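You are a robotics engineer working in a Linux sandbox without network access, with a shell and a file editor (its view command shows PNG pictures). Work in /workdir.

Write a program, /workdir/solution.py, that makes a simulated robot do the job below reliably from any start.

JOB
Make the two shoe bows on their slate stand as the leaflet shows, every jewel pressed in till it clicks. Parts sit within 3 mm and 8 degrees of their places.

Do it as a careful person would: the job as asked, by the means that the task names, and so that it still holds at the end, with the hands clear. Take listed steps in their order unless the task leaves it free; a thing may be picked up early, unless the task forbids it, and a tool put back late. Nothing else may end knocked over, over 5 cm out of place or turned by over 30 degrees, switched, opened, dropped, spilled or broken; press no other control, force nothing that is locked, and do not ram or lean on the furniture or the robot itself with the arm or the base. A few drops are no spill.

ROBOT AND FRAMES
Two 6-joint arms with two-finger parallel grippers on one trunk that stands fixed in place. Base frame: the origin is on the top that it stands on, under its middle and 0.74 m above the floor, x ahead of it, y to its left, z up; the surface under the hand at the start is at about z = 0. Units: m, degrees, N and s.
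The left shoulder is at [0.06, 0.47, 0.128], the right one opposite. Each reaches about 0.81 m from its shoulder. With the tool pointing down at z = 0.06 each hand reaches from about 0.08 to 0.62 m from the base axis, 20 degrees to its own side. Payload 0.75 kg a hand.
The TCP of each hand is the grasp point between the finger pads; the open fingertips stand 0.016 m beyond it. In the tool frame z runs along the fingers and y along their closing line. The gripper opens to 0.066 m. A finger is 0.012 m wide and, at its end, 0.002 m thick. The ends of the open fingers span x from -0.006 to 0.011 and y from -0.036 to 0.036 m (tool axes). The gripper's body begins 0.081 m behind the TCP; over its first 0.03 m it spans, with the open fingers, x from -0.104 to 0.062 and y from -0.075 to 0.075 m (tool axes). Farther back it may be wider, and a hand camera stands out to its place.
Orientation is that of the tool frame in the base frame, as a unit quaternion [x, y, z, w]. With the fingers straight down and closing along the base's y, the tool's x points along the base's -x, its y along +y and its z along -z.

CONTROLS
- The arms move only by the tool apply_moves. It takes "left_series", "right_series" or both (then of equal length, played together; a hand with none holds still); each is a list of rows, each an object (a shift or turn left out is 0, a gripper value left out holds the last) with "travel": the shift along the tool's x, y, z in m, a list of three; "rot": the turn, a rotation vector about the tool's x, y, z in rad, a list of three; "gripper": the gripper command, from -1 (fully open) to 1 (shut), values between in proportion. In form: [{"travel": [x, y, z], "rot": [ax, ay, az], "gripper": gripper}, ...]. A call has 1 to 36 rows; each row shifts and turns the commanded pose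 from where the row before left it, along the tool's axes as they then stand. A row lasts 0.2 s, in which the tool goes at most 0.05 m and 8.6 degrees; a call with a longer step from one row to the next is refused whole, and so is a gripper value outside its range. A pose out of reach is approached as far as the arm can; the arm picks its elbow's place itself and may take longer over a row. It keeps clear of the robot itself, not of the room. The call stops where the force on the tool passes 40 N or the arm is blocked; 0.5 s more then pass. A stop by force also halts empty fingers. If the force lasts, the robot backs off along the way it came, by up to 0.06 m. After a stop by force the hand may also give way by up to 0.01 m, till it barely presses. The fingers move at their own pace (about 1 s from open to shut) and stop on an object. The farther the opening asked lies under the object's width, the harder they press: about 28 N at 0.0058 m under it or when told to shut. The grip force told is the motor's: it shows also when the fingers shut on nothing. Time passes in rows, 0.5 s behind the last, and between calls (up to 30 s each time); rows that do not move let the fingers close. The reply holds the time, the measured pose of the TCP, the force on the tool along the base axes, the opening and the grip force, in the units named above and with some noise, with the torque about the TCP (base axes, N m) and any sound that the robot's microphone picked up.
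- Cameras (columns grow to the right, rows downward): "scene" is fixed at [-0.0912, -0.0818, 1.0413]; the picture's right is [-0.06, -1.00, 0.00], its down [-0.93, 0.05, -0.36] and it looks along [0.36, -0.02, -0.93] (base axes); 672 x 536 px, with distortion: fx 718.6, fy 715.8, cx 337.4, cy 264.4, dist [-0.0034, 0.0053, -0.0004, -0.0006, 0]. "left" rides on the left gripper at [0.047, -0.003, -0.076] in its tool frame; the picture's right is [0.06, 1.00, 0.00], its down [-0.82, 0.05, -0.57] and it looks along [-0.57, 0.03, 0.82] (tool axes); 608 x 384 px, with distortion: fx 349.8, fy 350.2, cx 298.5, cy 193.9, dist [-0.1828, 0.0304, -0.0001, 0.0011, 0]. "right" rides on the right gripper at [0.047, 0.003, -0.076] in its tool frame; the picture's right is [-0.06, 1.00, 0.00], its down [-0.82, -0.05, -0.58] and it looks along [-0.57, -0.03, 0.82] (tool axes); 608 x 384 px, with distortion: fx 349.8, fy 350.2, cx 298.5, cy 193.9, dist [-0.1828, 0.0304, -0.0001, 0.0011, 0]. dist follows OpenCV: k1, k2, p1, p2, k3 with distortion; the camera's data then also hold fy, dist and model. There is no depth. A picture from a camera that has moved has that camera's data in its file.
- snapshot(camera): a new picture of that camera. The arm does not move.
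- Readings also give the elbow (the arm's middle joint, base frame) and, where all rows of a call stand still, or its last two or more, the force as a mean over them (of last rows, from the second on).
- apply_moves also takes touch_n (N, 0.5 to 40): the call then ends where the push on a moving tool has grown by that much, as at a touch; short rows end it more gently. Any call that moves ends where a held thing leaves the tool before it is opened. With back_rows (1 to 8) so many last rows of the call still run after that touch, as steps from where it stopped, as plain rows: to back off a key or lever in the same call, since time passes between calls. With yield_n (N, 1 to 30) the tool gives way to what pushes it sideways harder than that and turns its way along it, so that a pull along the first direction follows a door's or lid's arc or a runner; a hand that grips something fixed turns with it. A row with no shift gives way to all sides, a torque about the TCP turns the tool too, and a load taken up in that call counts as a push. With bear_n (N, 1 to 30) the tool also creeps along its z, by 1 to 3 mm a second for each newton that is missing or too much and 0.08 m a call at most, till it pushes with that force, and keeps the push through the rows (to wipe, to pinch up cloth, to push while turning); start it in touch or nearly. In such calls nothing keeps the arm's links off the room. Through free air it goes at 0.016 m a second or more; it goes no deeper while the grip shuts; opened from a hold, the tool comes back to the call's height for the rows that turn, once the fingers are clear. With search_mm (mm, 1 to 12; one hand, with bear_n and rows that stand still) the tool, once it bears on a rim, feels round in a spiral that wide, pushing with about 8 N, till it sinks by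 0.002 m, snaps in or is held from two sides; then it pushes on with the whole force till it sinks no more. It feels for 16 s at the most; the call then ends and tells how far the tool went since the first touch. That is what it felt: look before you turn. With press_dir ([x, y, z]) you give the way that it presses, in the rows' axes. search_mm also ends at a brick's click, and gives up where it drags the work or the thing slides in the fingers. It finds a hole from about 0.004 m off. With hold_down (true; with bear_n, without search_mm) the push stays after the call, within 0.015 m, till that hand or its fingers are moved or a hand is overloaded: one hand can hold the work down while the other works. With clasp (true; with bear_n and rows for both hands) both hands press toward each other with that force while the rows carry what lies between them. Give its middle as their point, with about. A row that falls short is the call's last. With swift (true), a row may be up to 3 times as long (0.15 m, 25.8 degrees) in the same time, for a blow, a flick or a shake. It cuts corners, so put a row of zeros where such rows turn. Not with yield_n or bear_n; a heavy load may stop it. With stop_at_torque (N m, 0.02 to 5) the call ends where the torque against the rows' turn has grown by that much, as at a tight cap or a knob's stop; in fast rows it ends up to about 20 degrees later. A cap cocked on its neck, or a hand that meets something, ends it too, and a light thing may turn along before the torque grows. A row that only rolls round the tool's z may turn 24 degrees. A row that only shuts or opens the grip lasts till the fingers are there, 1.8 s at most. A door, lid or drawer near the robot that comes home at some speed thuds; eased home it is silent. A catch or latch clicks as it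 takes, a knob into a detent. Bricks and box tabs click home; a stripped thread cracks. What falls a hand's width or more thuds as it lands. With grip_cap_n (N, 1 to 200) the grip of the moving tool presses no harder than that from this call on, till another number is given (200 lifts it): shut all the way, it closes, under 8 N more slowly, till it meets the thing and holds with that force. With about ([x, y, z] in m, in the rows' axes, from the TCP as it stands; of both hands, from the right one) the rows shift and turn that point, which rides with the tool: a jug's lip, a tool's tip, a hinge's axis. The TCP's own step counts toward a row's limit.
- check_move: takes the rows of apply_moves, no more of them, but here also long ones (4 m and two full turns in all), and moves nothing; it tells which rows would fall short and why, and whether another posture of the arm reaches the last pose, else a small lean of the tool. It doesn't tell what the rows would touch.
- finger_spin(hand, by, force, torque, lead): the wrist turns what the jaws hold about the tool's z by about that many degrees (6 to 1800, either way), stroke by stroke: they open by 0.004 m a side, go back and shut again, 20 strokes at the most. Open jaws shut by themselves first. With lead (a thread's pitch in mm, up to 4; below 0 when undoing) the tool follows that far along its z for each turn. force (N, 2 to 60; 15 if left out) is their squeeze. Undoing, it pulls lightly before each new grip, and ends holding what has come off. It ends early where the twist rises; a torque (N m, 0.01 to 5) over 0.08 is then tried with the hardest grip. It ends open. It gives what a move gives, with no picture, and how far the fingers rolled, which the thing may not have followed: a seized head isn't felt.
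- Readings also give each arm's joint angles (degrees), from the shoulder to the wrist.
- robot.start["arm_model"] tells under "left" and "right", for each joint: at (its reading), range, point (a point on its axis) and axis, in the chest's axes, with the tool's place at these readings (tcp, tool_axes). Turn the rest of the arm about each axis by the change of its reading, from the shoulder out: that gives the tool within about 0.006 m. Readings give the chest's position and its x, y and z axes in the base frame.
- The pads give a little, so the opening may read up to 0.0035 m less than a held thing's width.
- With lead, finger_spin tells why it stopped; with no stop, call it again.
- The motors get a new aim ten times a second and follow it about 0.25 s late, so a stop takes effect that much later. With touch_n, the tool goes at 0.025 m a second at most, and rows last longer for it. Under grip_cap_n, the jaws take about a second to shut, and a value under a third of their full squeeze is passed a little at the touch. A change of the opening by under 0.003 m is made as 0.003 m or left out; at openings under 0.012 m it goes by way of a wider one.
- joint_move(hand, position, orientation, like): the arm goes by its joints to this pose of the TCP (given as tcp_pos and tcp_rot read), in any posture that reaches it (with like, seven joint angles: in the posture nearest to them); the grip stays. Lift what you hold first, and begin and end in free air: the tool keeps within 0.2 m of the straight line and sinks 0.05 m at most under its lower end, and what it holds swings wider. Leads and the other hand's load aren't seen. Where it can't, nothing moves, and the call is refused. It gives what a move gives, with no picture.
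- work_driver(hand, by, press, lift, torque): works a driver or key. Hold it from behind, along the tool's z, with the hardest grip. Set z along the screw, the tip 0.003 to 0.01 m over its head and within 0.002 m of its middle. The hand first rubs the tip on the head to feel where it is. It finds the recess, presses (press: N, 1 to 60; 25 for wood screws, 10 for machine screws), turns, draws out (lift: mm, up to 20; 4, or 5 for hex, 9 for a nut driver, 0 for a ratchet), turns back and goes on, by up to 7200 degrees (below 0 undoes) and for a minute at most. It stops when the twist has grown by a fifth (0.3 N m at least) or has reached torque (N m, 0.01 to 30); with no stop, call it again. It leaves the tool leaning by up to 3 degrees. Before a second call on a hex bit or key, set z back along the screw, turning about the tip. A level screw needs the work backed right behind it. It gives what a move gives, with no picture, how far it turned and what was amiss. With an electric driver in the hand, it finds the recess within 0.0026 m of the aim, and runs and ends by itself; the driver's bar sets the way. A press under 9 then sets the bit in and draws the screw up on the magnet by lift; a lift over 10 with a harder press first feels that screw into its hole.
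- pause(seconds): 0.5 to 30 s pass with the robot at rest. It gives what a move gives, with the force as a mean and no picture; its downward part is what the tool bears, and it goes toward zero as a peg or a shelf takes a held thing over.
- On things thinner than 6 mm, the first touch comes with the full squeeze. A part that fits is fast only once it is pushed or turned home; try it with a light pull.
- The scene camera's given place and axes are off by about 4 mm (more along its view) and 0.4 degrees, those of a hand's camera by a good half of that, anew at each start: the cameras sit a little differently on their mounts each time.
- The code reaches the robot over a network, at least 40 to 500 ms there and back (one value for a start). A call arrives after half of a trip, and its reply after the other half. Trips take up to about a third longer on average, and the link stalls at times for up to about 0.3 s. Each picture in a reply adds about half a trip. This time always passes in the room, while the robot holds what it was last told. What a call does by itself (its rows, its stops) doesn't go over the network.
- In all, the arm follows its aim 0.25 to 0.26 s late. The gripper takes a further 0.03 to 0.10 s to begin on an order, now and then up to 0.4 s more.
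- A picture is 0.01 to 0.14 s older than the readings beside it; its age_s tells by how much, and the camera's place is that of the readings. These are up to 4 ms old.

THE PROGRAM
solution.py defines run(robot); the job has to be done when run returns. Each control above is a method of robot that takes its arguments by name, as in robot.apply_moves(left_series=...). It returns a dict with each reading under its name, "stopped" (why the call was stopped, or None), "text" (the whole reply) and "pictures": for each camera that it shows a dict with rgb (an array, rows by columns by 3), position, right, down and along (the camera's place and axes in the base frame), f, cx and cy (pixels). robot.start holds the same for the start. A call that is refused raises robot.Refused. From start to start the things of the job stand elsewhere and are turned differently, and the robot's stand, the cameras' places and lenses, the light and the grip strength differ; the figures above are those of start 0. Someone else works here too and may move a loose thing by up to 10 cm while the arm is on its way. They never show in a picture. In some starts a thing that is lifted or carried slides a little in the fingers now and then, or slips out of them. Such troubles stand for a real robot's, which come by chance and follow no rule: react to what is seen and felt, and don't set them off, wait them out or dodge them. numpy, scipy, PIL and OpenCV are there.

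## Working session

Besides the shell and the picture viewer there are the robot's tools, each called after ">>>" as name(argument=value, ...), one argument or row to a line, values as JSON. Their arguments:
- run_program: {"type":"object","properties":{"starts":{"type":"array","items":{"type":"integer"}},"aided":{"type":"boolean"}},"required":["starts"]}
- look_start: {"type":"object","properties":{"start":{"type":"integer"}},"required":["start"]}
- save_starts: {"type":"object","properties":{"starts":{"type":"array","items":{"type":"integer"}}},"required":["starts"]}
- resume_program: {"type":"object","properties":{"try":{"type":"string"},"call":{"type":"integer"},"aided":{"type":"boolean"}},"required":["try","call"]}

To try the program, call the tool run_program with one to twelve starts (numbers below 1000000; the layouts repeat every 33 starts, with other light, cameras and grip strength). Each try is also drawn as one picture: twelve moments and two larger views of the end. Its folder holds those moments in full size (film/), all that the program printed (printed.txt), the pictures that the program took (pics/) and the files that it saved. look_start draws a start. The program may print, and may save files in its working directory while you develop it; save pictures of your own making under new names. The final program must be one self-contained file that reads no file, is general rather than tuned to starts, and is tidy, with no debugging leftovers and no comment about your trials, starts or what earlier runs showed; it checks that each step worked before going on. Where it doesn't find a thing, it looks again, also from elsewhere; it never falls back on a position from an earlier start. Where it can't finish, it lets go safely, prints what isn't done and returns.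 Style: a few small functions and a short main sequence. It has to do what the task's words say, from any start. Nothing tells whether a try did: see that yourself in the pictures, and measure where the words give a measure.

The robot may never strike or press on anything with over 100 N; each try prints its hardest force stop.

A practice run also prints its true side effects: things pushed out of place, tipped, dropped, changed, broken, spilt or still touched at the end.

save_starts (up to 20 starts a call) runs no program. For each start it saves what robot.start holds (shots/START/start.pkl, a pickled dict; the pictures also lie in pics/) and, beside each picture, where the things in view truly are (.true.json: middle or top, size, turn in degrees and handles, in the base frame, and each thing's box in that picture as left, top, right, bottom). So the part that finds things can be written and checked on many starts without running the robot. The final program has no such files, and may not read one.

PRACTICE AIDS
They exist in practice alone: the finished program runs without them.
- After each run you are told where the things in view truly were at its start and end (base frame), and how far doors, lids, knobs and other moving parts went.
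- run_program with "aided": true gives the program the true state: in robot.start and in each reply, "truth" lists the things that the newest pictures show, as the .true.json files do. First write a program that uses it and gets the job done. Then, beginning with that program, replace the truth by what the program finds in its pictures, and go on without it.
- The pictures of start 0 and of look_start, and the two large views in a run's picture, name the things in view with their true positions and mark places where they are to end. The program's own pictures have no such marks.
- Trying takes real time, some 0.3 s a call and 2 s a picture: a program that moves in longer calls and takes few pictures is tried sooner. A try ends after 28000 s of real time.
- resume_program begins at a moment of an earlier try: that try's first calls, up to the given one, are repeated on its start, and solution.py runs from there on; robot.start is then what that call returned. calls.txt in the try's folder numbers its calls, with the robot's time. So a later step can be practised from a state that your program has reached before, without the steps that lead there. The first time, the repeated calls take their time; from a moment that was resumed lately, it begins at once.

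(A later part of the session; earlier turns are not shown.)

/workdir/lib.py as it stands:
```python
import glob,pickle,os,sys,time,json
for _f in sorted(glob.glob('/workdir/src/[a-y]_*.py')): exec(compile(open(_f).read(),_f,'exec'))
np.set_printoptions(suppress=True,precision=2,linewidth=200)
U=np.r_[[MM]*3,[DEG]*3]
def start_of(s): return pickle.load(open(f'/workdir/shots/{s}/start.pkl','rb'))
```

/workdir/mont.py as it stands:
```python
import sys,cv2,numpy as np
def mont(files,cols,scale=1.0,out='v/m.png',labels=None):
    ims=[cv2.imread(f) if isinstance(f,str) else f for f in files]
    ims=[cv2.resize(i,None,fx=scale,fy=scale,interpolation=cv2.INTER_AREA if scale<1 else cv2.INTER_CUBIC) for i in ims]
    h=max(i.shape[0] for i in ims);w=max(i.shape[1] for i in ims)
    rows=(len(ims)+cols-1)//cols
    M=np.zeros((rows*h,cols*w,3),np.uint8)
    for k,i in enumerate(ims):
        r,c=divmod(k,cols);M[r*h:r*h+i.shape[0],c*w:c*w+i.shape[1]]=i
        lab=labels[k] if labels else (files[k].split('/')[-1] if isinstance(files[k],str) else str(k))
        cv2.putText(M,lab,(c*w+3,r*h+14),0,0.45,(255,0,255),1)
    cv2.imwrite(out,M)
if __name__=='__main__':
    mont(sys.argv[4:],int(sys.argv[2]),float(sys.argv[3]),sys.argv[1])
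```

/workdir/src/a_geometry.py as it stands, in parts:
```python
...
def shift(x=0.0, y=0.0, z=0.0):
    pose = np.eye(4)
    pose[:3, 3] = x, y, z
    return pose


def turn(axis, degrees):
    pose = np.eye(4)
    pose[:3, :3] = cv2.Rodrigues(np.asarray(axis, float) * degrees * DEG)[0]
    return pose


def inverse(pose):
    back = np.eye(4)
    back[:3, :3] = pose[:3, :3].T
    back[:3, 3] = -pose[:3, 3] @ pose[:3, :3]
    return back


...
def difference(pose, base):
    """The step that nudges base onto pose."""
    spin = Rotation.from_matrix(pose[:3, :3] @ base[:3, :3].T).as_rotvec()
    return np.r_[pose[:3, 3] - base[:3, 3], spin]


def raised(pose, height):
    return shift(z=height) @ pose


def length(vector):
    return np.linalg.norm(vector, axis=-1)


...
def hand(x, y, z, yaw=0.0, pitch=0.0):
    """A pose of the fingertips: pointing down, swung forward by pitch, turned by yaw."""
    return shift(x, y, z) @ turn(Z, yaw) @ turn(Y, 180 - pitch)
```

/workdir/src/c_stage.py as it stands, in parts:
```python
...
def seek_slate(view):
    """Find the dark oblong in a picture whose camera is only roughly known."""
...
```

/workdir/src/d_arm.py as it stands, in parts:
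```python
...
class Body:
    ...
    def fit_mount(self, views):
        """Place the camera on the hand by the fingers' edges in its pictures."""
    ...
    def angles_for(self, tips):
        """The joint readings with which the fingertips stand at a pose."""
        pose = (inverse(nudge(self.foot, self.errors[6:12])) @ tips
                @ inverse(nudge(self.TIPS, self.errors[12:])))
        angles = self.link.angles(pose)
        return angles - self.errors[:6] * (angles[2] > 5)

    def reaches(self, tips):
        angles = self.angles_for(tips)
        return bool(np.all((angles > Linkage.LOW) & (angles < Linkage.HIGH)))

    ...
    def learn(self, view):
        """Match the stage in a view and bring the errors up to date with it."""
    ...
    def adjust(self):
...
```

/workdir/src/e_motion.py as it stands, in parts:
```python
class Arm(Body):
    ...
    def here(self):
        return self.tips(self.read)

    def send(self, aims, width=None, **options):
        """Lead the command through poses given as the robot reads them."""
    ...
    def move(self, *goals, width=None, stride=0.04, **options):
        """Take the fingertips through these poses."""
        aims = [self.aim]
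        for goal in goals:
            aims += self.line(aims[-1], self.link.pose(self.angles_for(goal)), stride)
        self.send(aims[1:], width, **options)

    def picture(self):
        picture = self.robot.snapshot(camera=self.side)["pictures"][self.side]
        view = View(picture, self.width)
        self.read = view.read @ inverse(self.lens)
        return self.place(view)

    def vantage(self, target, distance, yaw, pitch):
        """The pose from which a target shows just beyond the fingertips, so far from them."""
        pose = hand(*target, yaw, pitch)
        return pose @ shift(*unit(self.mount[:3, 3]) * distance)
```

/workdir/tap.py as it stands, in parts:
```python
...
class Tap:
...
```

```bash
cd /workdir; cat runs/009_start0/log.txt | cut -c1-260; grep -v "^[a-z_ ]*:" runs/009_start6/log.txt | cut -c1-200 | head -60
```

```text
0.66690457 [ 0.29 -0.11]
True [-3.52 -2.72 -2.64 -0.29  1.    0.06]
True [ 0.86  0.71 -1.66 -0.12  0.52  0.32]
True [-0.17 -2.16  0.73  0.36 -0.   -0.18]
True [ 0.09  2.52 -1.91  0.36  0.55 -0.32]
True [ 1.79  0.4   1.59  0.65 -0.58 -0.02]
True [ 0.59  2.1  -2.6  -0.17  0.41  0.14]
[-0.64  0.02 -0.23  0.56 -0.63 -1.32 -0.27 -0.46  0.05  0.21  0.59 -0.92  0.16  0.34  0.45 -0.59  0.71 -0.13]
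up [ 0.02 -1.71 -1.87  0.01  3.58 -0.01]
plain [-0.05 -0.47 -0.48 -0.12  0.19  0.11] [-0.05 -0.46 -0.39 -0.13  0.08  0.11] [2.1  1.88 5.2 ] [2.   1.68 4.7 ] [-0.3  0.2  2.3]
plain [-0.01 -0.46 -0.59 -0.31  0.34  0.38] [-0.   -0.4  -0.48 -0.31  0.17  0.39] [2.46 1.84 5.68] [2.36 1.74 4.78] [ 0.  -0.1  1. ]
plain [-0.05 -0.34 -0.63 -0.08  0.4   0.24] [-0.1  -0.35 -0.53  0.04  0.28  0.06] [2.05 1.98 5.07] [1.85 1.88 4.67] [0.1 0.7 1.7]
plain [ 0.12 -0.45 -0.59 -0.12  0.39  0.24] [ 0.11 -0.46 -0.51 -0.12  0.32  0.24] [1.18 2.39 5.59] [1.08 2.19 5.29] [0.9 1.2 1.3]
plain [ 0.02 -0.57 -0.48 -0.26  0.09  0.11] [ 0.01 -0.58 -0.31 -0.26 -0.07  0.1 ] [2.33 2.28 5.83] [2.13 1.88 5.13] [0.3 0.2 1.6]
plain [-0.07 -0.24 -0.69 -0.06  0.25  0.08] [-0.03 -0.16 -0.71 -0.15  0.33  0.16] [2.48 2.59 4.69] [2.38 2.39 4.29] [-0.3  0.4  1.4]
all [ 0.11 -0.45 -0.38  0.26  0.06  0.02] [ 0.09 -0.45 -0.32  0.26 -0.01  0.01] [0.2  2.98 4.6 ] [0.2  2.78 4.3 ] [0.3 0.8 1.4]
all [ 0.16 -0.61 -0.23  0.21 -0.11 -0.04] [ 0.1  -0.62 -0.14  0.21 -0.2  -0.09] [-0.05  2.92  4.95] [0.15 2.52 4.55] [-0.3 -0.4  2.2]
all [ 0.07 -0.39 -0.6   0.33  0.29 -0.  ] [ 0.05 -0.39 -0.54  0.33  0.22 -0.02] [0.49 3.31 5.18] [0.49 3.11 4.88] [-0.3  0.9  1.4]
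all [ 0.11 -0.38 -0.55  0.29  0.22 -0.27] [ 0.1  -0.37 -0.36  0.29  0.03 -0.27] [0.29 3.29 4.86] [0.09 2.89 3.96] [0.1 0.6 1.8]
all [ 0.26 -0.69 -0.27  0.15  0.03 -0.02] [ 0.3  -0.68 -0.18  0.03 -0.04  0.08] [-0.58  3.06  5.67] [-0.58  2.76  5.17] [0.8 0.8 1.4]
all [ 0.36 -0.65 -0.15  0.1  -0.25  0.12] [ 0.31 -0.56 -0.17  0.13 -0.21  0.06] [-0.78  3.53  4.84] [-0.68  3.33  4.34] [-0.9  0.2  1.8]
allslow [ 0.31 -0.58 -0.22 -0.06 -0.04 -0.09] [ 0.29 -0.47 -0.29 -0.04  0.03 -0.13] [-0.32  2.8   4.75] [-0.22  2.8   4.35] [0.5 0.  0.6]
allslow [ 0.17 -0.38 -0.41  0.07  0.12 -0.09] [ 0.15 -0.39 -0.22  0.07 -0.06  0.06] [0.26 2.78 4.25] [0.06 2.28 3.45] [1.  1.  0.1]
allslow [ 0.17 -0.43 -0.57  0.32  0.31 -0.09] [ 0.13 -0.39 -0.37  0.31  0.07 -0.04] [-0.17  3.49  5.34] [-0.17  2.99  4.14] [1.1 1.1 1.7]
allslow [ 0.12 -0.56 -0.41  0.16 -0.03  0.03] [ 0.11 -0.61 -0.25 -0.1  -0.09 -0.02] [0.72 3.34 5.43] [1.02 2.34 5.03] [-1.1  0.   1.6]
allslow [ 0.35 -0.42 -0.47 -0.1   0.29  0.05] [ 0.34 -0.42 -0.43 -0.1   0.25  0.04] [-0.35  2.99  4.82] [-0.35  2.89  4.62] [ 0.2 -0.4  1.1]
allslow [ 0.15 -0.43 -0.54  0.19  0.31 -0.02] [ 0.15 -0.41 -0.48  0.06  0.26  0.11] [0.2  3.03 5.19] [0.4  2.63 4.79] [ 0.7 -0.9  1.8]
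dither [ 0.16  0.13 -0.16 -0.06  0.12  0.32] [-0.43  0.81 -0.07] [-0.9 -0.3 -0.6]
dither [ 0.08  0.03 -0.11 -0.11 -0.07  0.24] [0.37 0.85 0.31] [ 0.6  0.4 -1.1]
dither [ 0.08 -0.03 -0.13 -0.09  0.08  0.15] [0.13 0.6  0.78] [ 0.  -0.6 -1.2]
dither [-0.04  0.13 -0.19  0.09 -0.06 -0.17] [0.63 1.   0.01] [ 0.  -1.1 -0.2]
dither [ 0.04  0.17 -0.34 -0.05  0.33  0.17] [0.29 0.63 0.42] [ 0.1  0.2 -0.5]
dither [ 0.02  0.05 -0.25 -0.1   0.06  0.18] [0.84 0.97 0.8 ] [-0.4 -0.1  0.4]
home tip [-18.6  -79.32  56.5 ] read-aim [ 1.29  3.57  6.38  0.61 -0.36  0.11] F [0.7 0.  1.8] [-0.09, 0.04, -0.02] None 117.2
plain 0.03 tip [-18.66 -79.23  35.78] read-aim [ 1.22  3.65  5.67  0.58 -0.41  0.1 ] F [-0.6  0.1  1.9] [-0.08, 0.1, 0.02] None 119.8
    lag [ 0.17 -0.38 -0.73 -0.01  0.41  0.06]
plain 0.025 tip [-18.46 -79.14  30.54] read-aim [ 1.46  3.77  5.44  0.49 -0.34 -0.08] F [0.6 1.5 1.4] [-0.08, 0.06, 0.0] None 122.0
    lag [ 0.14 -0.28 -0.85  0.01  0.53  0.2 ]
plain 0.02 tip [-18.26 -78.78  25.83] read-aim [ 1.6   4.09  5.71  0.64 -0.52 -0.02] F [0.8 0.  1.9] [-0.05, 0.06, -0.03] None 124.1
    lag [ 0.18 -0.39 -0.74 -0.07  0.32  0.23]
plain 0.015 tip [-18.03 -78.67  21.81] read-aim [ 1.83  4.2   6.68  0.63 -0.53 -0.04] F [ 0.1  0.7 11.4] [-0.21, 0.07, 0.0] None 126.2
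    lag [ 0.17 -0.48 -0.85 -0.09  0.51  0.24]
plain 0.01 tip [-17.98 -78.61  21.84] read-aim [ 1.87  4.22 11.65  0.87 -0.63 -0.05] F [-3.1 -3.5 19.6] [-0.28, 0.13, -0.04] None 128.3
    lag [ 0.14 -1.17 -0.96 -0.02  1.07  0.17]
plain 0.005 tip [-17.8  -78.53  21.87] read-aim [ 2.01  4.23 16.62  1.18 -0.81 -0.23] F [-6.7 -9.4 31.6] [-0.44, 0.22, -0.1] None 130.4
    lag [ 0.11 -1.92 -0.99  0.02  1.48  0.29]
plain 0 tip [-15.34 -78.39  21.81] read-aim [ 4.35  4.35 21.49  1.49 -1.16 -0.33] F [0.7 0.  0. ] [0.08, -0.08, 0.04] None 132.7
    lag [-0.12 -2.52 -1.22 -0.11  1.87  0.22]
plain -0.005 tip [-14.86 -77.54  21.64] read-aim [ 4.79  5.16 26.25  1.72 -1.42 -0.34] F [ 0.8 -0.6  7.2] [-0.16, 0.09, -0.01] None 134.8
    lag [-0.05 -3.13 -1.42 -0.21  2.34  0.34]
plain -0.01 tip [-14.3  -76.96  21.68] read-aim [ 5.32  5.67 31.22  2.04 -1.44 -0.44] F [-2.6 -4.5 18.4] [-0.3, 0.14, -0.03] None 136.9
    lag [-0.16 -3.77 -1.62  0.01  2.9   0.19]
 up50 tip [-19.73 -82.63  53.96] read-aim [ 0.62  0.47 13.52  0.35 -0.52 -0.63] F [ 0.6  0.3 -2.5] [0.05, -0.05, 0.06] None 138.1
 down20 tip [-16.05 -77.26  46.71] read-aim [ 3.82  5.47 26.12  1.87 -1.44 -0.36] F [ 1.5 -0.8  0.9] [-0.09, 0.05, 0.0] None 138.9
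 home tip [-20.41 -82.79  50.6 ] read-aim [-0.41  0.17  0.58  0.13 -0.04 -0.14] F [ 1.  -0.4  1.2] [-0.07, 0.05, 0.03] None 140.9
touch tip [-21.41 -83.68  21.59] read-aim [-1.08 -0.53 31.42 -0.37  0.08  0.09] F [-0.8 -0.5 -0.7] [0.08, -0.06, 0.0] stopped in row 8 (right hand): the force on the tool changed by as much as was asked; the commanded pose now lies on the row's line, as far al
time_s: 143.2
left_tcp_pos: [0.252, 0.38, 0.2363]
left_tcp_rot: [0.0, 1.0, -0.006, 0.001]
left_ft_force: [-0.9, -0.1, 0.0]
left_wrist_torque: [-0.01, -0.01, 0.0]
left_width: 0.0659
left_grasp_force: 0.0
left_joint angles: [24.5, -28.1, 0.0, 115.2, 0.6, 92.6, 24.5]
left_elbow: [-0.021, 0.5069, 0.421]
right_tcp_pos: [0.2676, -0.1685, 0.037]
right_tcp_rot: [-0.693, 0.72, -0.02, -0.018]
right_ft_force: [-0.8, -0.5, -0.7]
right_wrist_torque: [0.08, -0.06, 0.0]
right_width: 0.0
right_grasp_force: 0.0
right_joint angles: [56.4, 13.4, 0.0, 111.1, -2.1, 58.1, -30.2]
right_elbow: [0.1301, -0.3639, 0.4059]
right joints allow a turn about the tool's z of: [200.0, -140.0]
chest position: [-0.0, -0.0, 0.1282]
chest axes: [[1.0, 0.0, 0.0], [0.0, 1.0, 0.0], [0.0, 0.0, 1.0]]
stops so far: 1, the hardest at 48 N
stopped in row 8 (right hand): the force on the tool changed by as much as was asked; the commanded pose now lies on the row's line, as far along as the tool got
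 up50 tip [-24.88 -87.65  63.59] read-aim [-3.88 -4.03 23.32 -1.64  1.08  0.06] F [ 0.1 -0.3 -2.5] [0.07, -0.12, 0.01] None 144.3
 down20 tip [-22.05 -83.38  56.2 ] read-aim [-1.48 -0.13 35.82 -0.28  0.16  0.17] F [0.5 0.1 1.7] [-0.11, 0.02, -0.01] None 145.2
 home tip [-20.85 -82.23  50.59] read-aim [-0.81  0.77  0.58 -0.04 -0.03  0.02] F [1.1 0.1 2.1] [-0.09, 0.08, -0.04] None 147.1
bear tip [-20.13 -82.11  21.57] read-aim [-0.24  0.77 -3.46  0.41 -0.26 -0.25] F [-2.  -4.5 19. ] [-0.28, 0.14, -0.05] None 150.7
time_s: 150.7
left_tcp_pos: [0.252, 0.38, 0.2363]
left_tcp_rot: [0.0, 1.0, -0.006, 0.001]
left_ft_force: [-0.7, -0.4, -0.1]
left_mean force: [0.04, 0.01, 0.17]
left_wrist_torque: [0.0, -0.04, -0.04]
left_width: 0.0659
left_grasp_force: 0.1
left_joint angles: [24.5, -28.1, 0.0, 115.2, 0.6, 92.6, 24.5]
left_elbow: [-0.021, 0.5069, 0.421]
right_tcp_pos: [0.2687, -0.1671, 0.0369]
right_tcp_rot: [-0.69, 0.723, -0.018, -0.011]
right_ft_force: [-2.0, -4.5, 19.0]
right_mean force: [-2.24, -3.09, 15.73]
right_wrist_torque: [-0.28, 0.14, -0.05]
right_width: 0.0
right_grasp_force: 0.0
right_joint angles: [56.4, 13.2, 0.0, 111.3, -2.2, 57.3, -29.8]
right_elbow: [0.1299, -0.3651, 0.4058]
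right joints allow a turn about the tool's z of: [200.0, -140.0]
chest position: [-0.0, -0.0, 0.1282]
chest axes: [[1.0, 0.0, 0.0002], [0.0, 1.0, -0.0001], [-0.0002, 0.0001, 1.0]]
stops so far: 1, the hardest at 48 N
 up50 tip [-24.53 -88.14  53.15] read-aim [ -3.94  -4.73 -21.86  -1.35   0.75  -0.2 ] F [ 0.5  0.5 -1.7] [0.06, -0.08, -0.01] None 151.8
 down20 tip [-20.81 -82.91  45.66] read-aim [-0.64  0.17 -9.46 -0.07 -0.09 -0.17] F [0.  0.8 1.2] [-0.08, 0.07, -0.01] None 152.8
 home tip [-20.43 -82.44  50.38] read-aim [-0.41  0.57  0.38 -0.04 -0.03  0.02] F [-0.6  0.8  1.2] [-0.1, 0.03, 0.03] None 154.6
search tip [-22.56 -81.91  21.77] read-aim [-2.54  0.97 -3.26  0.26  0.24  0.23] F [-5.7 -6.5 14.4] [-0.08, -0.05, 0.0] None 173.0
time_s: 173.0
left_tcp_pos: [0.2519, 0.38, 0.2364]
left_tcp_rot: [0.0, 1.0, -0.006, 0.001]
left_ft_force: [-0.3, -0.2, 0.4]
left_mean force: [-0.02, 0.01, 0.07]
left_wrist_torque: [0.0, 0.02, 0.02]
left_width: 0.0659
left_grasp_force: 0.2
left_joint angles: [24.5, -28.1, 0.0, 115.2, 0.6, 92.6, 24.5]
left_elbow: [-0.021, 0.5069, 0.421]
right_tcp_pos: [0.2664, -0.1669, 0.0371]
right_tcp_rot: [-0.693, 0.72, -0.016, -0.015]
right_ft_force: [-5.7, -6.5, 14.4]
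right_mean force: [-0.8, -1.2, 9.51]
right_wrist_torque: [-0.08, -0.05, 0.0]
right_width: 0.0
right_grasp_force: 0.0
right_joint angles: [56.5, 13.3, 0.0, 111.2, -1.7, 57.7, -30.4]
right_elbow: [0.13, -0.3642, 0.4058]
right joints allow a turn about the tool's z of: [200.0, -140.0]
the right tool went since the first touch: [-0.0023, -0.0003, 0.0]
chest position: [-0.0, -0.0, 0.1282]
chest axes: [[1.0, 0.0, 0.0001], [0.0, 1.0, -0.0001], [-0.0001, 0.0001, 1.0]]
stops so far: 1, the hardest at 48 N
 up50 tip [-22.23 -86.02  57.2 ] read-aim [ -1.64  -2.63 -17.86  -1.1    1.15  -0.04] F [-0.4 -0.2 -1.8] [0.05, -0.01, -0.01] None 174.1
 down20 tip [-19.07 -81.65  50.73] read-aim [ 1.06  1.37 -4.46  0.34  0.15  0.15] F [ 1.1 -0.8  1.1] [-0.05, 0.1, -0.01] None 175.0
 home tip [-18.3  -82.54  49.38] read-aim [ 1.69  0.47 -0.62  0.05  0.04 -0.38] F [0.6 0.8 1.5] [0.0, 0.06, -0.01] None 176.8
0.6745696 [ 0.29 -0.01]
True [-2.3  -0.2   0.88  0.58 -0.09 -0.38]
True [-1.39 -2.54 -3.69 -0.5  -0.18  0.27]
True [-0.99 -2.5   2.2   0.18 -0.12  0.06]
True [-0.72  2.38 -3.58 -0.1   0.36 -0.01]
True [ 0.93 -1.68  1.98  0.5  -0.58  0.29]
True [-0.8   0.89 -4.17 -0.42  0.34 -0.03]
[-0.05 -0.05 -0.16  0.4  -0.32 -0.1   0.06 -0.89  0.02  0.33  0.9  -0.09  0.45  0.33 -0.22 -0.82  0.56 -0.01]
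up [ 0.02 -1.29 -1.94  0.01  3.23 -0.02]
plain [-0.04 -0.57 -0.28 -0.07 -0.01  0.32] [-0.01 -0.48 -0.37 -0.14  0.13  0.21] [1.42 1.69 5.95] [1.42 1.59 5.65] [0.1 0.3 1. ]
plain [-0.05 -0.64 -0.08 -0.23 -0.12  0.06] [-0.04 -0.64 -0.02 -0.23 -0.18  0.07] [1.69 0.9  5.5 ] [1.59 0.8  5.2 ] [-1.   0.5  0.7]
plain [-0.09 -0.4  -0.31 -0.07  0.15  0.12] [-0.09 -0.41 -0.2  -0.08  0.07  0.12] [1.51 0.96 4.69] [1.41 0.76 4.29] [0.9 1.8 0.6]
plain [ 0.11 -0.48 -0.55 -0.13  0.41  0.12] [ 0.1  -0.47 -0.5  -0.13  0.35  0.12] [0.54 2.   6.51] [0.54 1.9  6.21] [0.5 0.4 1.7]
plain [-0.   -0.46 -0.38 -0.2   0.12 -0.11] [ 0.   -0.47 -0.31 -0.2   0.05 -0.1 ] [1.57 1.61 5.53] [1.47 1.51 5.23] [1.2 0.5 2.8]
plain [-0.02 -0.43 -0.4  -0.24  0.09  0.2 ] [-0.02 -0.42 -0.33 -0.24  0.01  0.2 ] [1.91 1.63 5.4 ] [1.81 1.53 5.  ] [0.1 0.7 1.4]
all [ 0.16 -0.63 -0.16 -0.02 -0.04 -0.2 ] [ 0.16 -0.5  -0.17 -0.09  0.    0.15] [-0.38  2.06  5.73] [-0.18  1.76  4.83] [-0.8 -0.4  0.5]
all [ 0.19 -0.44 -0.28 -0.14  0.08 -0.08] [ 0.19 -0.43 -0.23 -0.14  0.02 -0.09] [-0.2   2.04  4.86] [-0.2   1.94  4.56] [0.7 0.6 1.2]
all [ 0.3  -0.53 -0.21 -0.25 -0.14  0.24] [ 0.29 -0.53 -0.16 -0.25 -0.2   0.23] [-0.41  2.71  5.27] [-0.41  2.61  4.97] [0.2 1.2 1.2]
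all [ 0.25 -0.6  -0.31 -0.07  0.05  0.05] [ 0.23 -0.56 -0.23 -0.07 -0.07  0.2 ] [-0.62  2.69  6.29] [-0.52  2.59  5.59] [0.8 0.6 0.3]
all [ 0.13 -0.51 -0.33 -0.01  0.05 -0.07] [ 0.12 -0.52 -0.25 -0.01 -0.02 -0.08] [0.01 2.37 5.68] [0.01 2.17 5.38] [-0.3  0.   1.5]
all [ 0.14 -0.45 -0.49 -0.01  0.41 -0.15] [ 0.12 -0.44 -0.44 -0.01  0.34 -0.17] [-0.19  2.02  6.03] [-0.09  1.92  5.63] [1.3 1.9 0.9]
allslow [ 0.08 -0.44 -0.57  0.24  0.32 -0.28] [ 0.01 -0.41 -0.57  0.39  0.35 -0.4 ] [-0.2   2.82  6.27] [-0.2   2.62  5.97] [-0.1  0.7  0.2]
allslow [ 0.06 -0.43 -0.68  0.18  0.4  -0.15] [-0.   -0.4  -0.66  0.33  0.43 -0.19] [0.22 2.88 6.66] [0.12 2.68 6.36] [-0.1  0.9  1.7]
allslow [ 0.07 -0.56 -0.42  0.32  0.37 -0.13] [ 0.06 -0.56 -0.36  0.31  0.31 -0.14] [-0.71  2.1   6.47] [-0.71  2.    6.17] [0.3 1.2 1.2]
allslow [ 0.27 -0.4  -0.78 -0.23  0.64  0.01] [ 0.26 -0.4  -0.72 -0.23  0.58  0.  ] [-0.15  2.74  7.01] [-0.15  2.64  6.71] [-0.4  0.1  1.1]
allslow [ 0.26 -0.49 -0.64 -0.11  0.43  0.13] [ 0.25 -0.51 -0.52 -0.11  0.33  0.11] [-0.44  3.01  6.98] [-0.44  2.71  6.58] [0.7 0.8 2.1]
allslow [ 0.3  -0.42 -0.86 -0.17  0.74  0.18] [ 0.29 -0.43 -0.78 -0.17  0.67  0.18] [-0.48  3.06  7.57] [-0.48  2.86  7.27] [ 0.2 -0.6  1.8]
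dither [-0.01  0.19 -0.05 -0.13  0.16  0.06] [ 0.22 -0.64 -1.22] [ 0.1 -0.1  0.1]
dither [0.03 0.03 0.12 0.01 0.1  0.11] [-0.67 -0.82 -0.77] [-1.9 -0.4 -1.4]
dither [ 0.12  0.2  -0.16 -0.13  0.29  0.28] [-0.65 -0.08 -0.79] [0.  1.1 0. ]
dither [ 0.04  0.38  0.01 -0.12 -0.04  0.23] [-0.08 -0.28 -3.02] [ 0.1  2.2 -0.5]
dither [ 0.13  0.11  0.13 -0.19  0.03  0.23] [-0.76 -0.61 -1.45] [ 1.3  0.3 -1.4]
dither [ 0.07  0.13 -0.08 -0.1   0.33  0.14] [-0.55 -0.67 -0.6 ] [ 0.1  2.2 -0.4]
home tip [-20.34 -80.99  56.62] read-aim [-0.43  1.97  6.59  0.39 -0.38 -0.13] F [1.5 0.8 1.6] [-0.06, 0.12, -0.03] None 105.7
plain 0.03 tip [-19.93 -80.62  36.77] read-aim [-0.03  2.35  6.74  0.38 -0.4  -0.11] F [0.6 1.3 1.9] [-0.08, 0.04, -0.02] None 108.1
    lag [ 0.21 -0.48 -0.61 -0.19  0.58  0.39]
plain 0.025 tip [-19.83 -80.87  31.36] read-aim [ 0.07  2.09  6.32  0.38 -0.41 -0.13] F [-0.2  1.   1.2] [-0.08, 0.07, -0.04] None 109.9
    lag [ 0.19 -0.49 -0.5  -0.2   0.48  0.39]
plain 0.02 tip [-19.73 -80.83  26.54] read-aim [ 0.17  2.14  6.51  0.38 -0.41 -0.14] F [ 0.  -0.5  1.8] [-0.06, 0.06, -0.02] None 111.7
    lag [ 0.19 -0.51 -0.51 -0.21  0.52  0.41]
plain 0.015 tip [-19.63 -80.19  21.83] read-aim [ 0.28  2.78  6.79  0.37 -0.42 -0.16] F [0.5 1.3 6. ] [-0.14, 0.07, -0.05] None 113.5
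    lag [ 0.21 -0.44 -0.7  -0.22  0.63  0.45]
plain 0.01 tip [-19.49 -80.13  21.84] read-aim [ 0.38  2.82 11.78  0.61 -0.51 -0.17] F [-1.4 -1.4 15.9] [-0.24, 0.13, -0.04] None 115.3
    lag [ 0.19 -1.02 -0.77 -0.18  1.03  0.41]
plain 0.005 tip [-19.42 -80.07  21.84] read-aim [ 0.38  2.86 16.76  0.86 -0.76 -0.18] F [-3.5 -5.9 20.1] [-0.36, 0.16, -0.04] None 117.2
    lag [ 0.24 -1.66 -0.75 -0.31  1.32  0.52]
plain 0 tip [-19.28 -79.93  21.84] read-aim [ 0.48  3.   21.75  1.02 -0.93 -0.35] F [-5.1 -9.5 29.2] [-0.48, 0.16, -0.03] None 119.0
    lag [ 0.28 -2.22 -0.86 -0.39  1.78  0.75]
plain -0.005 tip [-16.75 -80.37  21.84] read-aim [ 2.98  2.54 26.73  1.26 -0.85 -0.52] F [-0.1 -1.9 -0.3] [0.07, -0.1, 0.01] None 121.1
    lag [-0.11 -2.68 -1.14 -0.19  2.33  0.43]
plain -0.01 tip [-16.5  -79.93  21.84] read-aim [ 3.18  2.98 31.72  1.42 -1.02 -0.53] F [-0.7 -1.7  3.9] [-0.09, 0.03, -0.02] None 123.0
    lag [-0.07 -3.2  -1.31 -0.27  2.81  0.5 ]
 up50 tip [-19.79 -85.17  56.68] read-aim [ 0.18 -1.62 16.52  0.04 -0.3  -0.56] F [ 0.1  1.2 -1.7] [0.09, -0.11, 0.0] None 123.9
 down20 tip [-17.59 -80.23  53.04] read-aim [ 2.08  2.88 32.82  1.66 -1.1  -0.53] F [0.2 0.8 1. ] [-0.09, -0.01, -0.02] None 124.7
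 home tip [-20.08 -82.59  49.99] read-aim [-0.13  0.37 -0.01  0.15 -0.13  0.1 ] F [ 0.  -0.2  1. ] [-0.07, 0.01, 0.01] None 126.2
touch tip [-20.28 -82.55  21.72] read-aim [-0.32  0.68 31.62  0.11 -0.21  0.01] F [ 0.9 -0.1  1.5] [0.04, -0.07, 0.0] stopped in row 8 (right hand): the force on the tool changed by as much as was ask
right joints allow a turn about the tool's z of: [200.0, -150.0]
stopped in row 8 (right hand): the force on the tool changed by as much as was asked; the commanded pose now lies on the row's line, as far along as the tool got
 up50 tip [-22.29 -86.46  61.07] read-aim [-2.02 -2.42 20.92 -1.68  0.59 -0.18] F [ 0.   0.2 -2.1] [0.12, -0.04, -0.01] None 129.4
 down20 tip [-20.65 -82.73  56.  ] read-aim [-0.62  0.88 35.82 -0.21 -0.05 -0.08] F [1.  1.2 1.6] [-0.13, 0.04, 0.0] None 130.1
```

```bash
cd /workdir; cat > exp.py <<'E'
from lib import *
from tap import Tap
out=open('log.txt','w',1);P=lambda *a:print(*a,file=out)
def calibrate(a,foot=None):
    s=a.sign
    a.move(hand(.27,.08*s,.2,0,-15));V=[a.picture()];sc,F=seek_slate(V[0]);a.foot=inverse(F);a.learn(V[0])
    for x,y,d,yaw,pit in((.1,.1,.18,0,-10),(.0175,.083,.12,-90,15),(.0175,.083,.12,60,-10),(.05,.165,.07,-45,0),(-.05,.165,.07,0,-20),(0.03,0.03,.1,-90,25)):
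        g=a.vantage((x,s*y,.02),d,yaw*s,pit)
        if not a.reaches(g): continue
        a.move(g);V.append(a.picture());a.learn(V[-1])
    a.fit_mount(V);a.adjust()
def tpose(t,sy):
    T=shift(t['centre'][0]-.283,t['centre'][1]-sy,t['foot_top_z'][0])@turn(Z,t['yaw'])
    return T@shift(y=.0235) if 'tail' in t['name'] else T
def near(T,x,y): return min(T,key=lambda t:math.hypot(t['centre'][0]-x,t['centre'][1]-y))
def extra(r):
    return [l for l in r['text'].split('\n') if not l.startswith(('left','right_','right j','chest','time_s','stops so'))]
def rep(a,t): P(t,'tip',a.here[:3,3]/MM,'w %.1f'%(a.width/MM),'F',a.force,a.reading[a.side+'_grasp_force'],a.reading['time_s'],extra(a.reading))
def settle(a,g,tol=.5*MM,up=.015):
    a.aim=a.read
    a.move(raised(g,up),g);
    for k in range(4):
        e=difference(g,a.here);P('   settle',e/U)
        if length(e[:2])<tol and abs(e[2])<1.5*MM: break
        a.aim=a.read;a.move(raised(g,up),g)
    a.aim=a.read
E
cat > solution.py <<'E'
import sys; sys.path.insert(0,'/workdir')
from exp import *
def run(robot):
    robot=Tap(robot);T=robot.start['truth'];sy=-.08
    L,a=Arm(robot,'left'),Arm(robot,'right')
    L.move(hand(.25,.38,.22));calibrate(a)
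    jobs=[((.275,-.339),hand(0,-.0077,.003,180,0),.058,(0,21.1)),((.4,-.453),hand(0,0,.003,180,0),.05,(0,30.1)),((.416,-.211),hand(0,0,.003,180,0),.046,(0,42.1)),
          ((.37,-.11),None,.034,(26.5,42.1)),((.396,-.011),None,.038,(51,42.1))]
    for (x,y),grasp,w,(dy,z) in jobs:
        t=near(T,x,y);p=tpose(t,sy);goal=shift(POST_X*MM,(dy-POST_Y)*MM,z*MM)@turn(Z,-90)
        if grasp is None: p[:3,:3]=turn(Z,-90)[:3,:3];grasp=hand(0,0,.003,180,0)
        g=p@grasp;P(t['name'],a.angles_for(g),a.angles_for(goal@grasp))
        a.move(raised(g,.07),width=w);settle(a,raised(g,.02));a.move(g,stride=.01);rep(a,'down');a.picture()
        a.send([a.aim],width=0);rep(a,'shut');held=inverse(p)@a.here;held[1,3]=grasp[1,3];P(difference(held,grasp)/U)
        a.move(raised(g,.09));rep(a,'lift');a.picture()
        h=goal@held;clear=max(46-z,0)*MM+.005
        a.move(raised(h,clear+.03));settle(a,raised(h,clear));a.picture();P(near(robot.last,.3,-.163+dy*MM))
        a.move(raised(h,-.012),stride=.005,touch_n=4);rep(a,'touch');P('   err',difference(a.here,h)/U);a.picture();P(near(robot.last,.3,-.163+dy*MM))
        if z>40:
            for f in(6,10,14,18,22,26,30):
                a.send([a.aim]*6,bear_n=f,press_dir=(-Z@a.aim[:3,:3]).tolist());rep(a,'bear %d'%f)
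                if 'click' in a.reading['text']: break
            a.picture()
        a.send([a.aim],width=w-.006);rep(a,'open');a.aim=a.read;a.move(raised(h,.07));a.send([a.aim],width=.066);a.picture()
        P([(t['name'],t['centre'],t['yaw'],t['tilt']) for t in robot.last if abs(t['centre'][0]-.29)<.03])
E
```

```text
(no output)
```

>>> run_program(
  starts=[0],
  aided=true,
)

```text
start 0: the program ran to its end; ended at 214 s after 148 calls; force stops 1, the hardest at 43 N; side effects: bow tails2 is still touched; picture: runs/010_start0/film.png
truly, at the start (base frame, m): ribbon tail middle [0.241, 0.161, 0.015], turned -121.0 degrees; glitter bow middle [0.4, -0.453, 0.016], turned -102.0 degrees; ribbon tail middle [0.275, -0.339, 0.015], turned -32.0 degrees; glitter bow middle [0.43, 0.199, 0.016], turned 38.0 degrees; knot jewel middle [0.468, 0.086, 0.018], turned -174.0 degrees; knot jewel middle [0.416, -0.211, 0.018], turned -54.0 degrees; round jewel middle [0.367, 0.089, 0.018], turned 134.0 degrees; round jewel middle [0.429, 0.114, 0.018], turned 77.0 degrees; round jewel middle [0.37, -0.11, 0.018], turned 67.0 degrees; round jewel middle [0.461, -0.204, 0.018], turned -104.0 degrees; round jewel middle [0.427, 0.044, 0.018], turned 133.0 degrees; round jewel middle [0.396, -0.011, 0.018], turned -54.0 degrees; round jewel middle [0.467, 0.036, 0.018], turned 44.0 degrees; round jewel middle [0.39, 0.036, 0.018], turned 90.0 degrees; slate bow stand middle [0.283, -0.08, 0.028], turned -90.0 degrees; bow project board middle [0.345, -0.08, 0.005], turned -90.0 degrees
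truly, at the end (base frame, m): ribbon tail middle [0.241, 0.161, 0.015], turned -121.0 degrees; glitter bow middle [0.406, -0.453, 0.016], turned -102.0 degrees; ribbon tail middle [0.274, -0.117, 0.105], turned -90.0 degrees; glitter bow middle [0.43, 0.199, 0.016], turned 38.0 degrees; knot jewel middle [0.468, 0.086, 0.018], turned -174.0 degrees; knot jewel middle [0.42, -0.208, 0.018], turned -54.0 degrees; round jewel middle [0.367, 0.089, 0.018], turned 134.0 degrees; round jewel middle [0.429, 0.114, 0.018], turned 77.0 degrees; round jewel middle [0.37, -0.11, 0.018], turned 68.0 degrees; round jewel middle [0.461, -0.204, 0.018], turned -104.0 degrees; round jewel middle [0.427, 0.044, 0.018], turned 134.0 degrees; round jewel middle [0.396, -0.011, 0.018], turned -54.0 degrees; round jewel middle [0.467, 0.036, 0.018], turned 44.0 degrees; round jewel middle [0.39, 0.036, 0.018], turned 90.0 degrees; slate bow stand middle [0.284, -0.079, 0.028], turned -90.0 degrees; bow project board middle [0.345, -0.08, 0.005], turned -90.0 degrees
```

```bash
cd /workdir; cat runs/010_start0/log.txt | cut -c1-330
```

```text
ribbon tail [  33.17    9.3   122.92   -1.72   50.07 -111.45] [ 52.69  27.16  95.37  -1.97  59.64 -33.8 ]
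   settle [-0.1   1.38 -5.42 -0.3   0.62 -0.18]
   settle [ 0.72  2.48  1.65  0.61 -0.29 -0.02]
   settle [-1.88 -0.88 -1.37 -0.19  0.58 -0.02]
   settle [ 0.13 -0.66 -0.87  0.1  -0.01 -0.03]
down tip [   0.9  -245.11   12.93] w 57.9 F [1.2 0.6 2. ] 0.1 33.3 []
shut tip [   0.8  -245.21   12.53] w 43.2 F [0.8 0.  6.6] 27.5 39.4 []
[ 0.16  0.   -0.47  0.15  0.16 -0.31]
lift tip [  -4.22 -248.55   93.34] w 43.2 F [ 0.3  0.3 -3.2] 27.9 40.7 []
   settle [-3.04 -3.91 -4.82 -0.42  0.25  0.4 ]
   settle [ 0.25  0.56  1.57  0.06 -0.08  0.1 ]
   settle [ 0.38  0.78  1.08  0.13 -0.16  0.1 ]
   settle [-0.11 -0.21 -0.83  0.13 -0.17  0.08]
{'name': 'ribbon tail', 'centre': [0.279, -0.163, 0.057], 'size': [0.08, 0.073, 0.009], 'yaw': -90.0, 'tilt': 0, 'foot_top_z': [0.052, 0.061]}
touch tip [ 11.09 -81.87  48.28] w 42.9 F [0.7 1.1 1. ] 27.9 49.5 ["stopped in row 4 (right hand): the force on the tool changed by as much as was asked; the commanded pose now lies on the row's line, as far along as the tool got"]
   err [ 1.29  1.29 24.64  0.16 -0.34 -0.04]
{'name': 'ribbon tail', 'centre': [0.28, -0.162, 0.051], 'size': [0.08, 0.073, 0.009], 'yaw': -90.0, 'tilt': 0, 'foot_top_z': [0.046, 0.055]}
open tip [ 10.68 -82.39  48.27] w 51.8 F [0.9 1.4 0.2] 0.0 50.9 []
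[('ribbon tail', [0.264, -0.167, 0.089], -90.0, 2), ('slate bow stand', [0.283, -0.08, 0.028], -90.0, 0)]
glitter bow [  4.11  21.31 106.41  -1.83  54.24 -70.45] [ 51.83  27.05  93.52  -1.97  61.59 -34.68]
   settle [-5.86 -1.39 -3.66 -0.21  0.51 -0.07]
   settle [-0.83  0.47  0.61  0.23  0.12 -0.38]
   settle [ 0.41  0.11 -0.9   0.04 -0.02 -0.06]
down tip [ 117.48 -373.09   19.34] w 51.2 F [-7.5 -1.5 20.7] 4.0 60.4 []
shut tip [ 117.56 -372.17   18.77] w 43.5 F [-5.2  0.  20. ] 28.2 66.4 []
[-0.93  0.    5.77  0.31  0.25  0.23]
lift tip [ 112.54 -373.07   92.21] w 43.5 F [ 0.3 -0.4 -1.5] 27.9 67.7 []
   settle [-3.75 -2.1  -3.74 -0.09  0.37 -0.07]
   settle [-0.65  0.88  2.11  0.06 -0.11 -0.04]
   settle [ 0.01 -0.09  0.51  0.21 -0.12 -0.14]
{'name': 'ribbon tail', 'centre': [0.288, -0.162, 0.064], 'size': [0.08, 0.073, 0.009], 'yaw': -90.0, 'tilt': 16, 'foot_top_z': [0.049, 0.079]}
touch tip [ 16.74 -81.95  43.33] w 43.2 F [-0.7 -1.7 -0.7] 27.4 76.1 ["stopped in row 6 (right hand): the force on the tool changed by as much as was asked; the commanded pose now lies on the row's line, as far along as the tool got"]
   err [-0.76  0.12  4.46  0.08 -0.07 -0.11]
{'name': 'ribbon tail', 'centre': [0.287, -0.162, 0.048], 'size': [0.08, 0.073, 0.009], 'yaw': -91.0, 'tilt': 16, 'foot_top_z': [0.033, 0.064]}
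open tip [ 15.58 -81.91  43.34] w 44.2 F [-0.8 -1.2 -0.7] 0.1 77.9 []
[('ribbon tail', [0.274, -0.164, 0.108], -90.0, 15), ('slate bow stand', [0.283, -0.08, 0.028], -90.0, 0)]
knot jewel [ 36.42  37.    81.67  -1.76  63.54 -86.2 ] [ 51.84  25.96  92.57  -1.96  63.64 -34.68]
   settle [-3.7  -3.95 -5.12 -0.45  0.44 -0.31]
   settle [ 0.85 -0.5   1.38 -0.06 -0.04 -0.03]
   settle [ 1.74  0.01  1.62  0.03 -0.35 -0.03]
   settle [ 1.05 -0.38 -0.28  0.03 -0.35 -0.04]
down tip [ 135.66 -129.96   22.49] w 47.0 F [-2.4 -1.9 13.6] 2.1 89.2 []
shut tip [ 136.22 -129.47   22.13] w 41.9 F [-0.3  0.4 13.1] 28.4 95.3 []
[0.66 0.   9.13 1.09 0.15 0.28]
lift tip [ 130.25 -133.59   89.53] w 41.9 F [ 0.   0.7 -2.8] 27.9 96.6 []
   settle [-1.14 -0.16 -9.61 -0.81  0.56  0.2 ]
   settle [-0.11  0.11 -0.17 -0.01  0.21 -0.1 ]
{'name': 'ribbon tail', 'centre': [0.289, -0.164, 0.07], 'size': [0.08, 0.073, 0.009], 'yaw': -91.0, 'tilt': 25, 'foot_top_z': [0.05, 0.089]}
touch tip [ 17.51 -83.17  42.93] w 41.9 F [1.2 0.4 0.1] 27.6 102.8 []
   err [  0.01   0.49 -11.29   0.15  -0.09   0.01]
{'name': 'ribbon tail', 'centre': [0.289, -0.164, 0.049], 'size': [0.08, 0.073, 0.009], 'yaw': -91.0, 'tilt': 25, 'foot_top_z': [0.03, 0.069]}
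bear 6 tip [ 17.24 -82.49  40.45] w 41.3 F [-0.9  0.1  5.2] 28.1 105.1 []
bear 10 tip [ 16.76 -81.99  40.06] w 41.0 F [-2.  -1.5  8.3] 28.3 107.0 []
bear 14 tip [ 15.65 -81.02  37.67] w 38.7 F [-2.4 -1.1 16. ] 27.8 108.9 []
bear 18 tip [ 15.78 -80.5   37.78] w 38.7 F [-3.7 -2.9 18.4] 28.0 110.8 []
bear 22 tip [ 16.08 -79.93  38.23] w 38.7 F [-3.3 -3.1 23.2] 28.3 112.7 []
bear 26 tip [ 16.3  -79.39  38.05] w 38.7 F [-4.7 -4.5 27.7] 28.4 114.6 []
bear 30 tip [ 16.55 -78.63  38.18] w 38.7 F [-6.8 -7.  31.9] 27.4 116.5 []
open tip [ 17.43 -77.76  38.23] w 40.6 F [-5.3 -5.7 26.2] 2.3 118.3 []
[('ribbon tail', [0.275, -0.168, 0.108], -91.0, 32), ('slate bow stand', [0.284, -0.08, 0.028], -90.0, 0)]
round jewel [ 49.34  43.22  70.99  -1.94  67.94 -37.21] [ 54.1   29.47  87.2   -1.96  65.51 -32.43]
   settle [-2.59 -2.37 -5.79 -0.29  0.51 -0.04]
   settle [-0.7   0.02 -4.37 -0.22  0.11 -0.11]
   settle [-1.02 -0.36 -4.1  -0.55 -0.02 -0.18]
   settle [-0.85  0.09 -4.07 -0.31  0.02  0.71]
down tip [ 93.82 -27.64  33.33] w 42.2 F [1.4 0.6 3.8] 2.7 129.9 ['stopped in row 3 (right hand): the force on the tool passed its limit at 43 N (the readings are from after the stop); the commanded pose is now the measured one']
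shut tip [ 93.41 -27.73  33.73] w 41.9 F [-0.7  0.2  0. ] 26.5 135.9 []
[-2.27  0.   20.73  1.26  1.54  0.63]
lift tip [ 90.49 -31.24 112.47] w 41.9 F [ 0.7  0.3 -1.8] 26.9 137.3 []
   settle [ -0.96   1.22 -10.44  -1.11   1.07   0.17]
   settle [ 0.27  1.1  -0.12  0.15 -0.09 -0.22]
   settle [ 0.61 -0.41 -0.23  0.15  0.03  0.42]
   settle [ 0.86 -0.95  0.35 -0.01 -0.08 -0.47]
{'name': 'ribbon tail', 'centre': [0.288, -0.135, 0.08], 'size': [0.08, 0.073, 0.009], 'yaw': -89.0, 'tilt': 24, 'foot_top_z': [0.06, 0.099]}
touch tip [ 16.97 -53.88  56.13] w 41.9 F [-0.3 -0.5  0.9] 26.2 146.2 []
   err [-0.53  0.35 -9.7   0.15 -0.1   0.05]
{'name': 'ribbon tail', 'centre': [0.288, -0.134, 0.063], 'size': [0.08, 0.073, 0.009], 'yaw': -89.0, 'tilt': 25, 'foot_top_z': [0.044, 0.083]}
bear 6 tip [ 17.49 -53.2   39.49] w 41.9 F [-0.1  1.   3.2] 26.7 148.4 []
bear 10 tip [ 17.64 -51.94  34.44] w 41.9 F [-0.2 -0.7 14.2] 26.0 150.3 []
bear 14 tip [ 18.17 -51.51  34.46] w 41.9 F [-0.6 -1.9 16.9] 25.6 152.2 []
bear 18 tip [ 18.75 -50.76  33.99] w 41.9 F [-1.  -1.4 18.4] 26.1 154.1 []
bear 22 tip [ 19.51 -49.38  34.24] w 41.9 F [-1.3 -1.7 23.9] 25.7 156.0 []
bear 26 tip [ 20.22 -48.39  34.1 ] w 41.9 F [-1.2 -2.3 26.8] 25.9 157.9 []
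bear 30 tip [ 20.93 -47.1   34.26] w 41.9 F [-1.4 -3.4 31.1] 26.8 159.8 []
open tip [ 21.97 -46.14  34.2 ] w 41.9 F [-0.3  0.1 26.6] 27.0 165.9 []
[('ribbon tail', [0.274, -0.141, 0.112], -89.0, 22), ('slate bow stand', [0.284, -0.079, 0.028], -90.0, 0)]
round jewel [ 53.87  65.64  29.43  -1.93  87.1  -32.77] [ 55.99  32.87  81.82  -1.96  67.5  -30.54]
   settle [-0.33 -1.74  0.14  0.28  0.03 -0.03]
   settle [ 0.8   1.71  8.72  0.83 -0.4   0.09]
   settle [ 0.69  0.65  2.76  0.42 -0.46 -0.01]
   settle [-0.35 -0.53  0.78 -0.21 -0.1  -0.16]
down tip [114.56  70.17  28.4 ] w 42.6 F [-1.2 -0.9  0.9] 11.3 177.3 []
shut tip [114.83  70.49  27.2 ] w 42.2 F [-1.  -1.3 -0.1] 27.4 183.3 []
[-1.49  0.   14.2   0.48  0.92 -0.39]
lift tip [126.85  65.23 108.23] w 41.9 F [-0.7 -0.7 -0.3] 27.0 184.7 []
   settle [ -1.6   -1.39 -13.44  -1.44   1.07   0.24]
   settle [ 0.19 -0.46  0.5   0.07  0.28  0.02]
{'name': 'ribbon tail', 'centre': [0.289, -0.11, 0.075], 'size': [0.08, 0.073, 0.009], 'yaw': -90.0, 'tilt': 24, 'foot_top_z': [0.054, 0.096]}
touch tip [ 17.2  -30.07  47.69] w 41.9 F [0.  1.  1.2] 26.6 190.9 []
   err [ -0.3    0.43 -11.61  -0.48  -0.05  -0.01]
{'name': 'ribbon tail', 'centre': [0.289, -0.11, 0.055], 'size': [0.08, 0.073, 0.009], 'yaw': -90.0, 'tilt': 24, 'foot_top_z': [0.034, 0.076]}
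bear 6 tip [ 17.46 -29.2   34.3 ] w 41.9 F [ 0.  -1.3 13. ] 26.2 193.2 []
bear 10 tip [ 17.55 -28.76  34.22] w 41.9 F [ 0.6 -0.4  9.7] 25.9 195.1 []
bear 14 tip [ 18.05 -27.58  33.96] w 41.9 F [ 0.7 -1.9 15.1] 26.0 197.0 []
bear 18 tip [ 18.42 -26.7   33.7 ] w 41.9 F [ 0.9 -2.3 17.9] 26.0 198.9 []
bear 22 tip [ 18.9  -25.82  33.65] w 41.9 F [-0.1 -1.9 21.9] 25.6 200.9 []
bear 26 tip [ 19.26 -24.76  33.68] w 41.9 F [-0.2 -2.1 26.4] 25.7 202.8 []
bear 30 tip [ 19.95 -23.45  33.64] w 41.9 F [-0.6 -2.6 29.8] 26.3 204.7 []
open tip [ 20.49 -22.47  33.08] w 41.9 F [ 0.1 -0.4 26.5] 26.1 210.7 []
[('ribbon tail', [0.274, -0.117, 0.105], -90.0, 22), ('slate bow stand', [0.284, -0.079, 0.028], -90.0, 0)]
```

```bash
cd /workdir; ls runs/010_start0/pics/*.png | sed -n 11,17p; python3 mont.py v/m1.png 2 1.2 $(ls runs/010_start0/pics/*.png | sed -n 11,16p)
```

```text
runs/010_start0/pics/028_right.png
runs/010_start0/pics/032_right.png
runs/010_start0/pics/039_right.png
runs/010_start0/pics/042_right.png
runs/010_start0/pics/046_right.png
runs/010_start0/pics/053_right.png
runs/010_start0/pics/057_right.png
```

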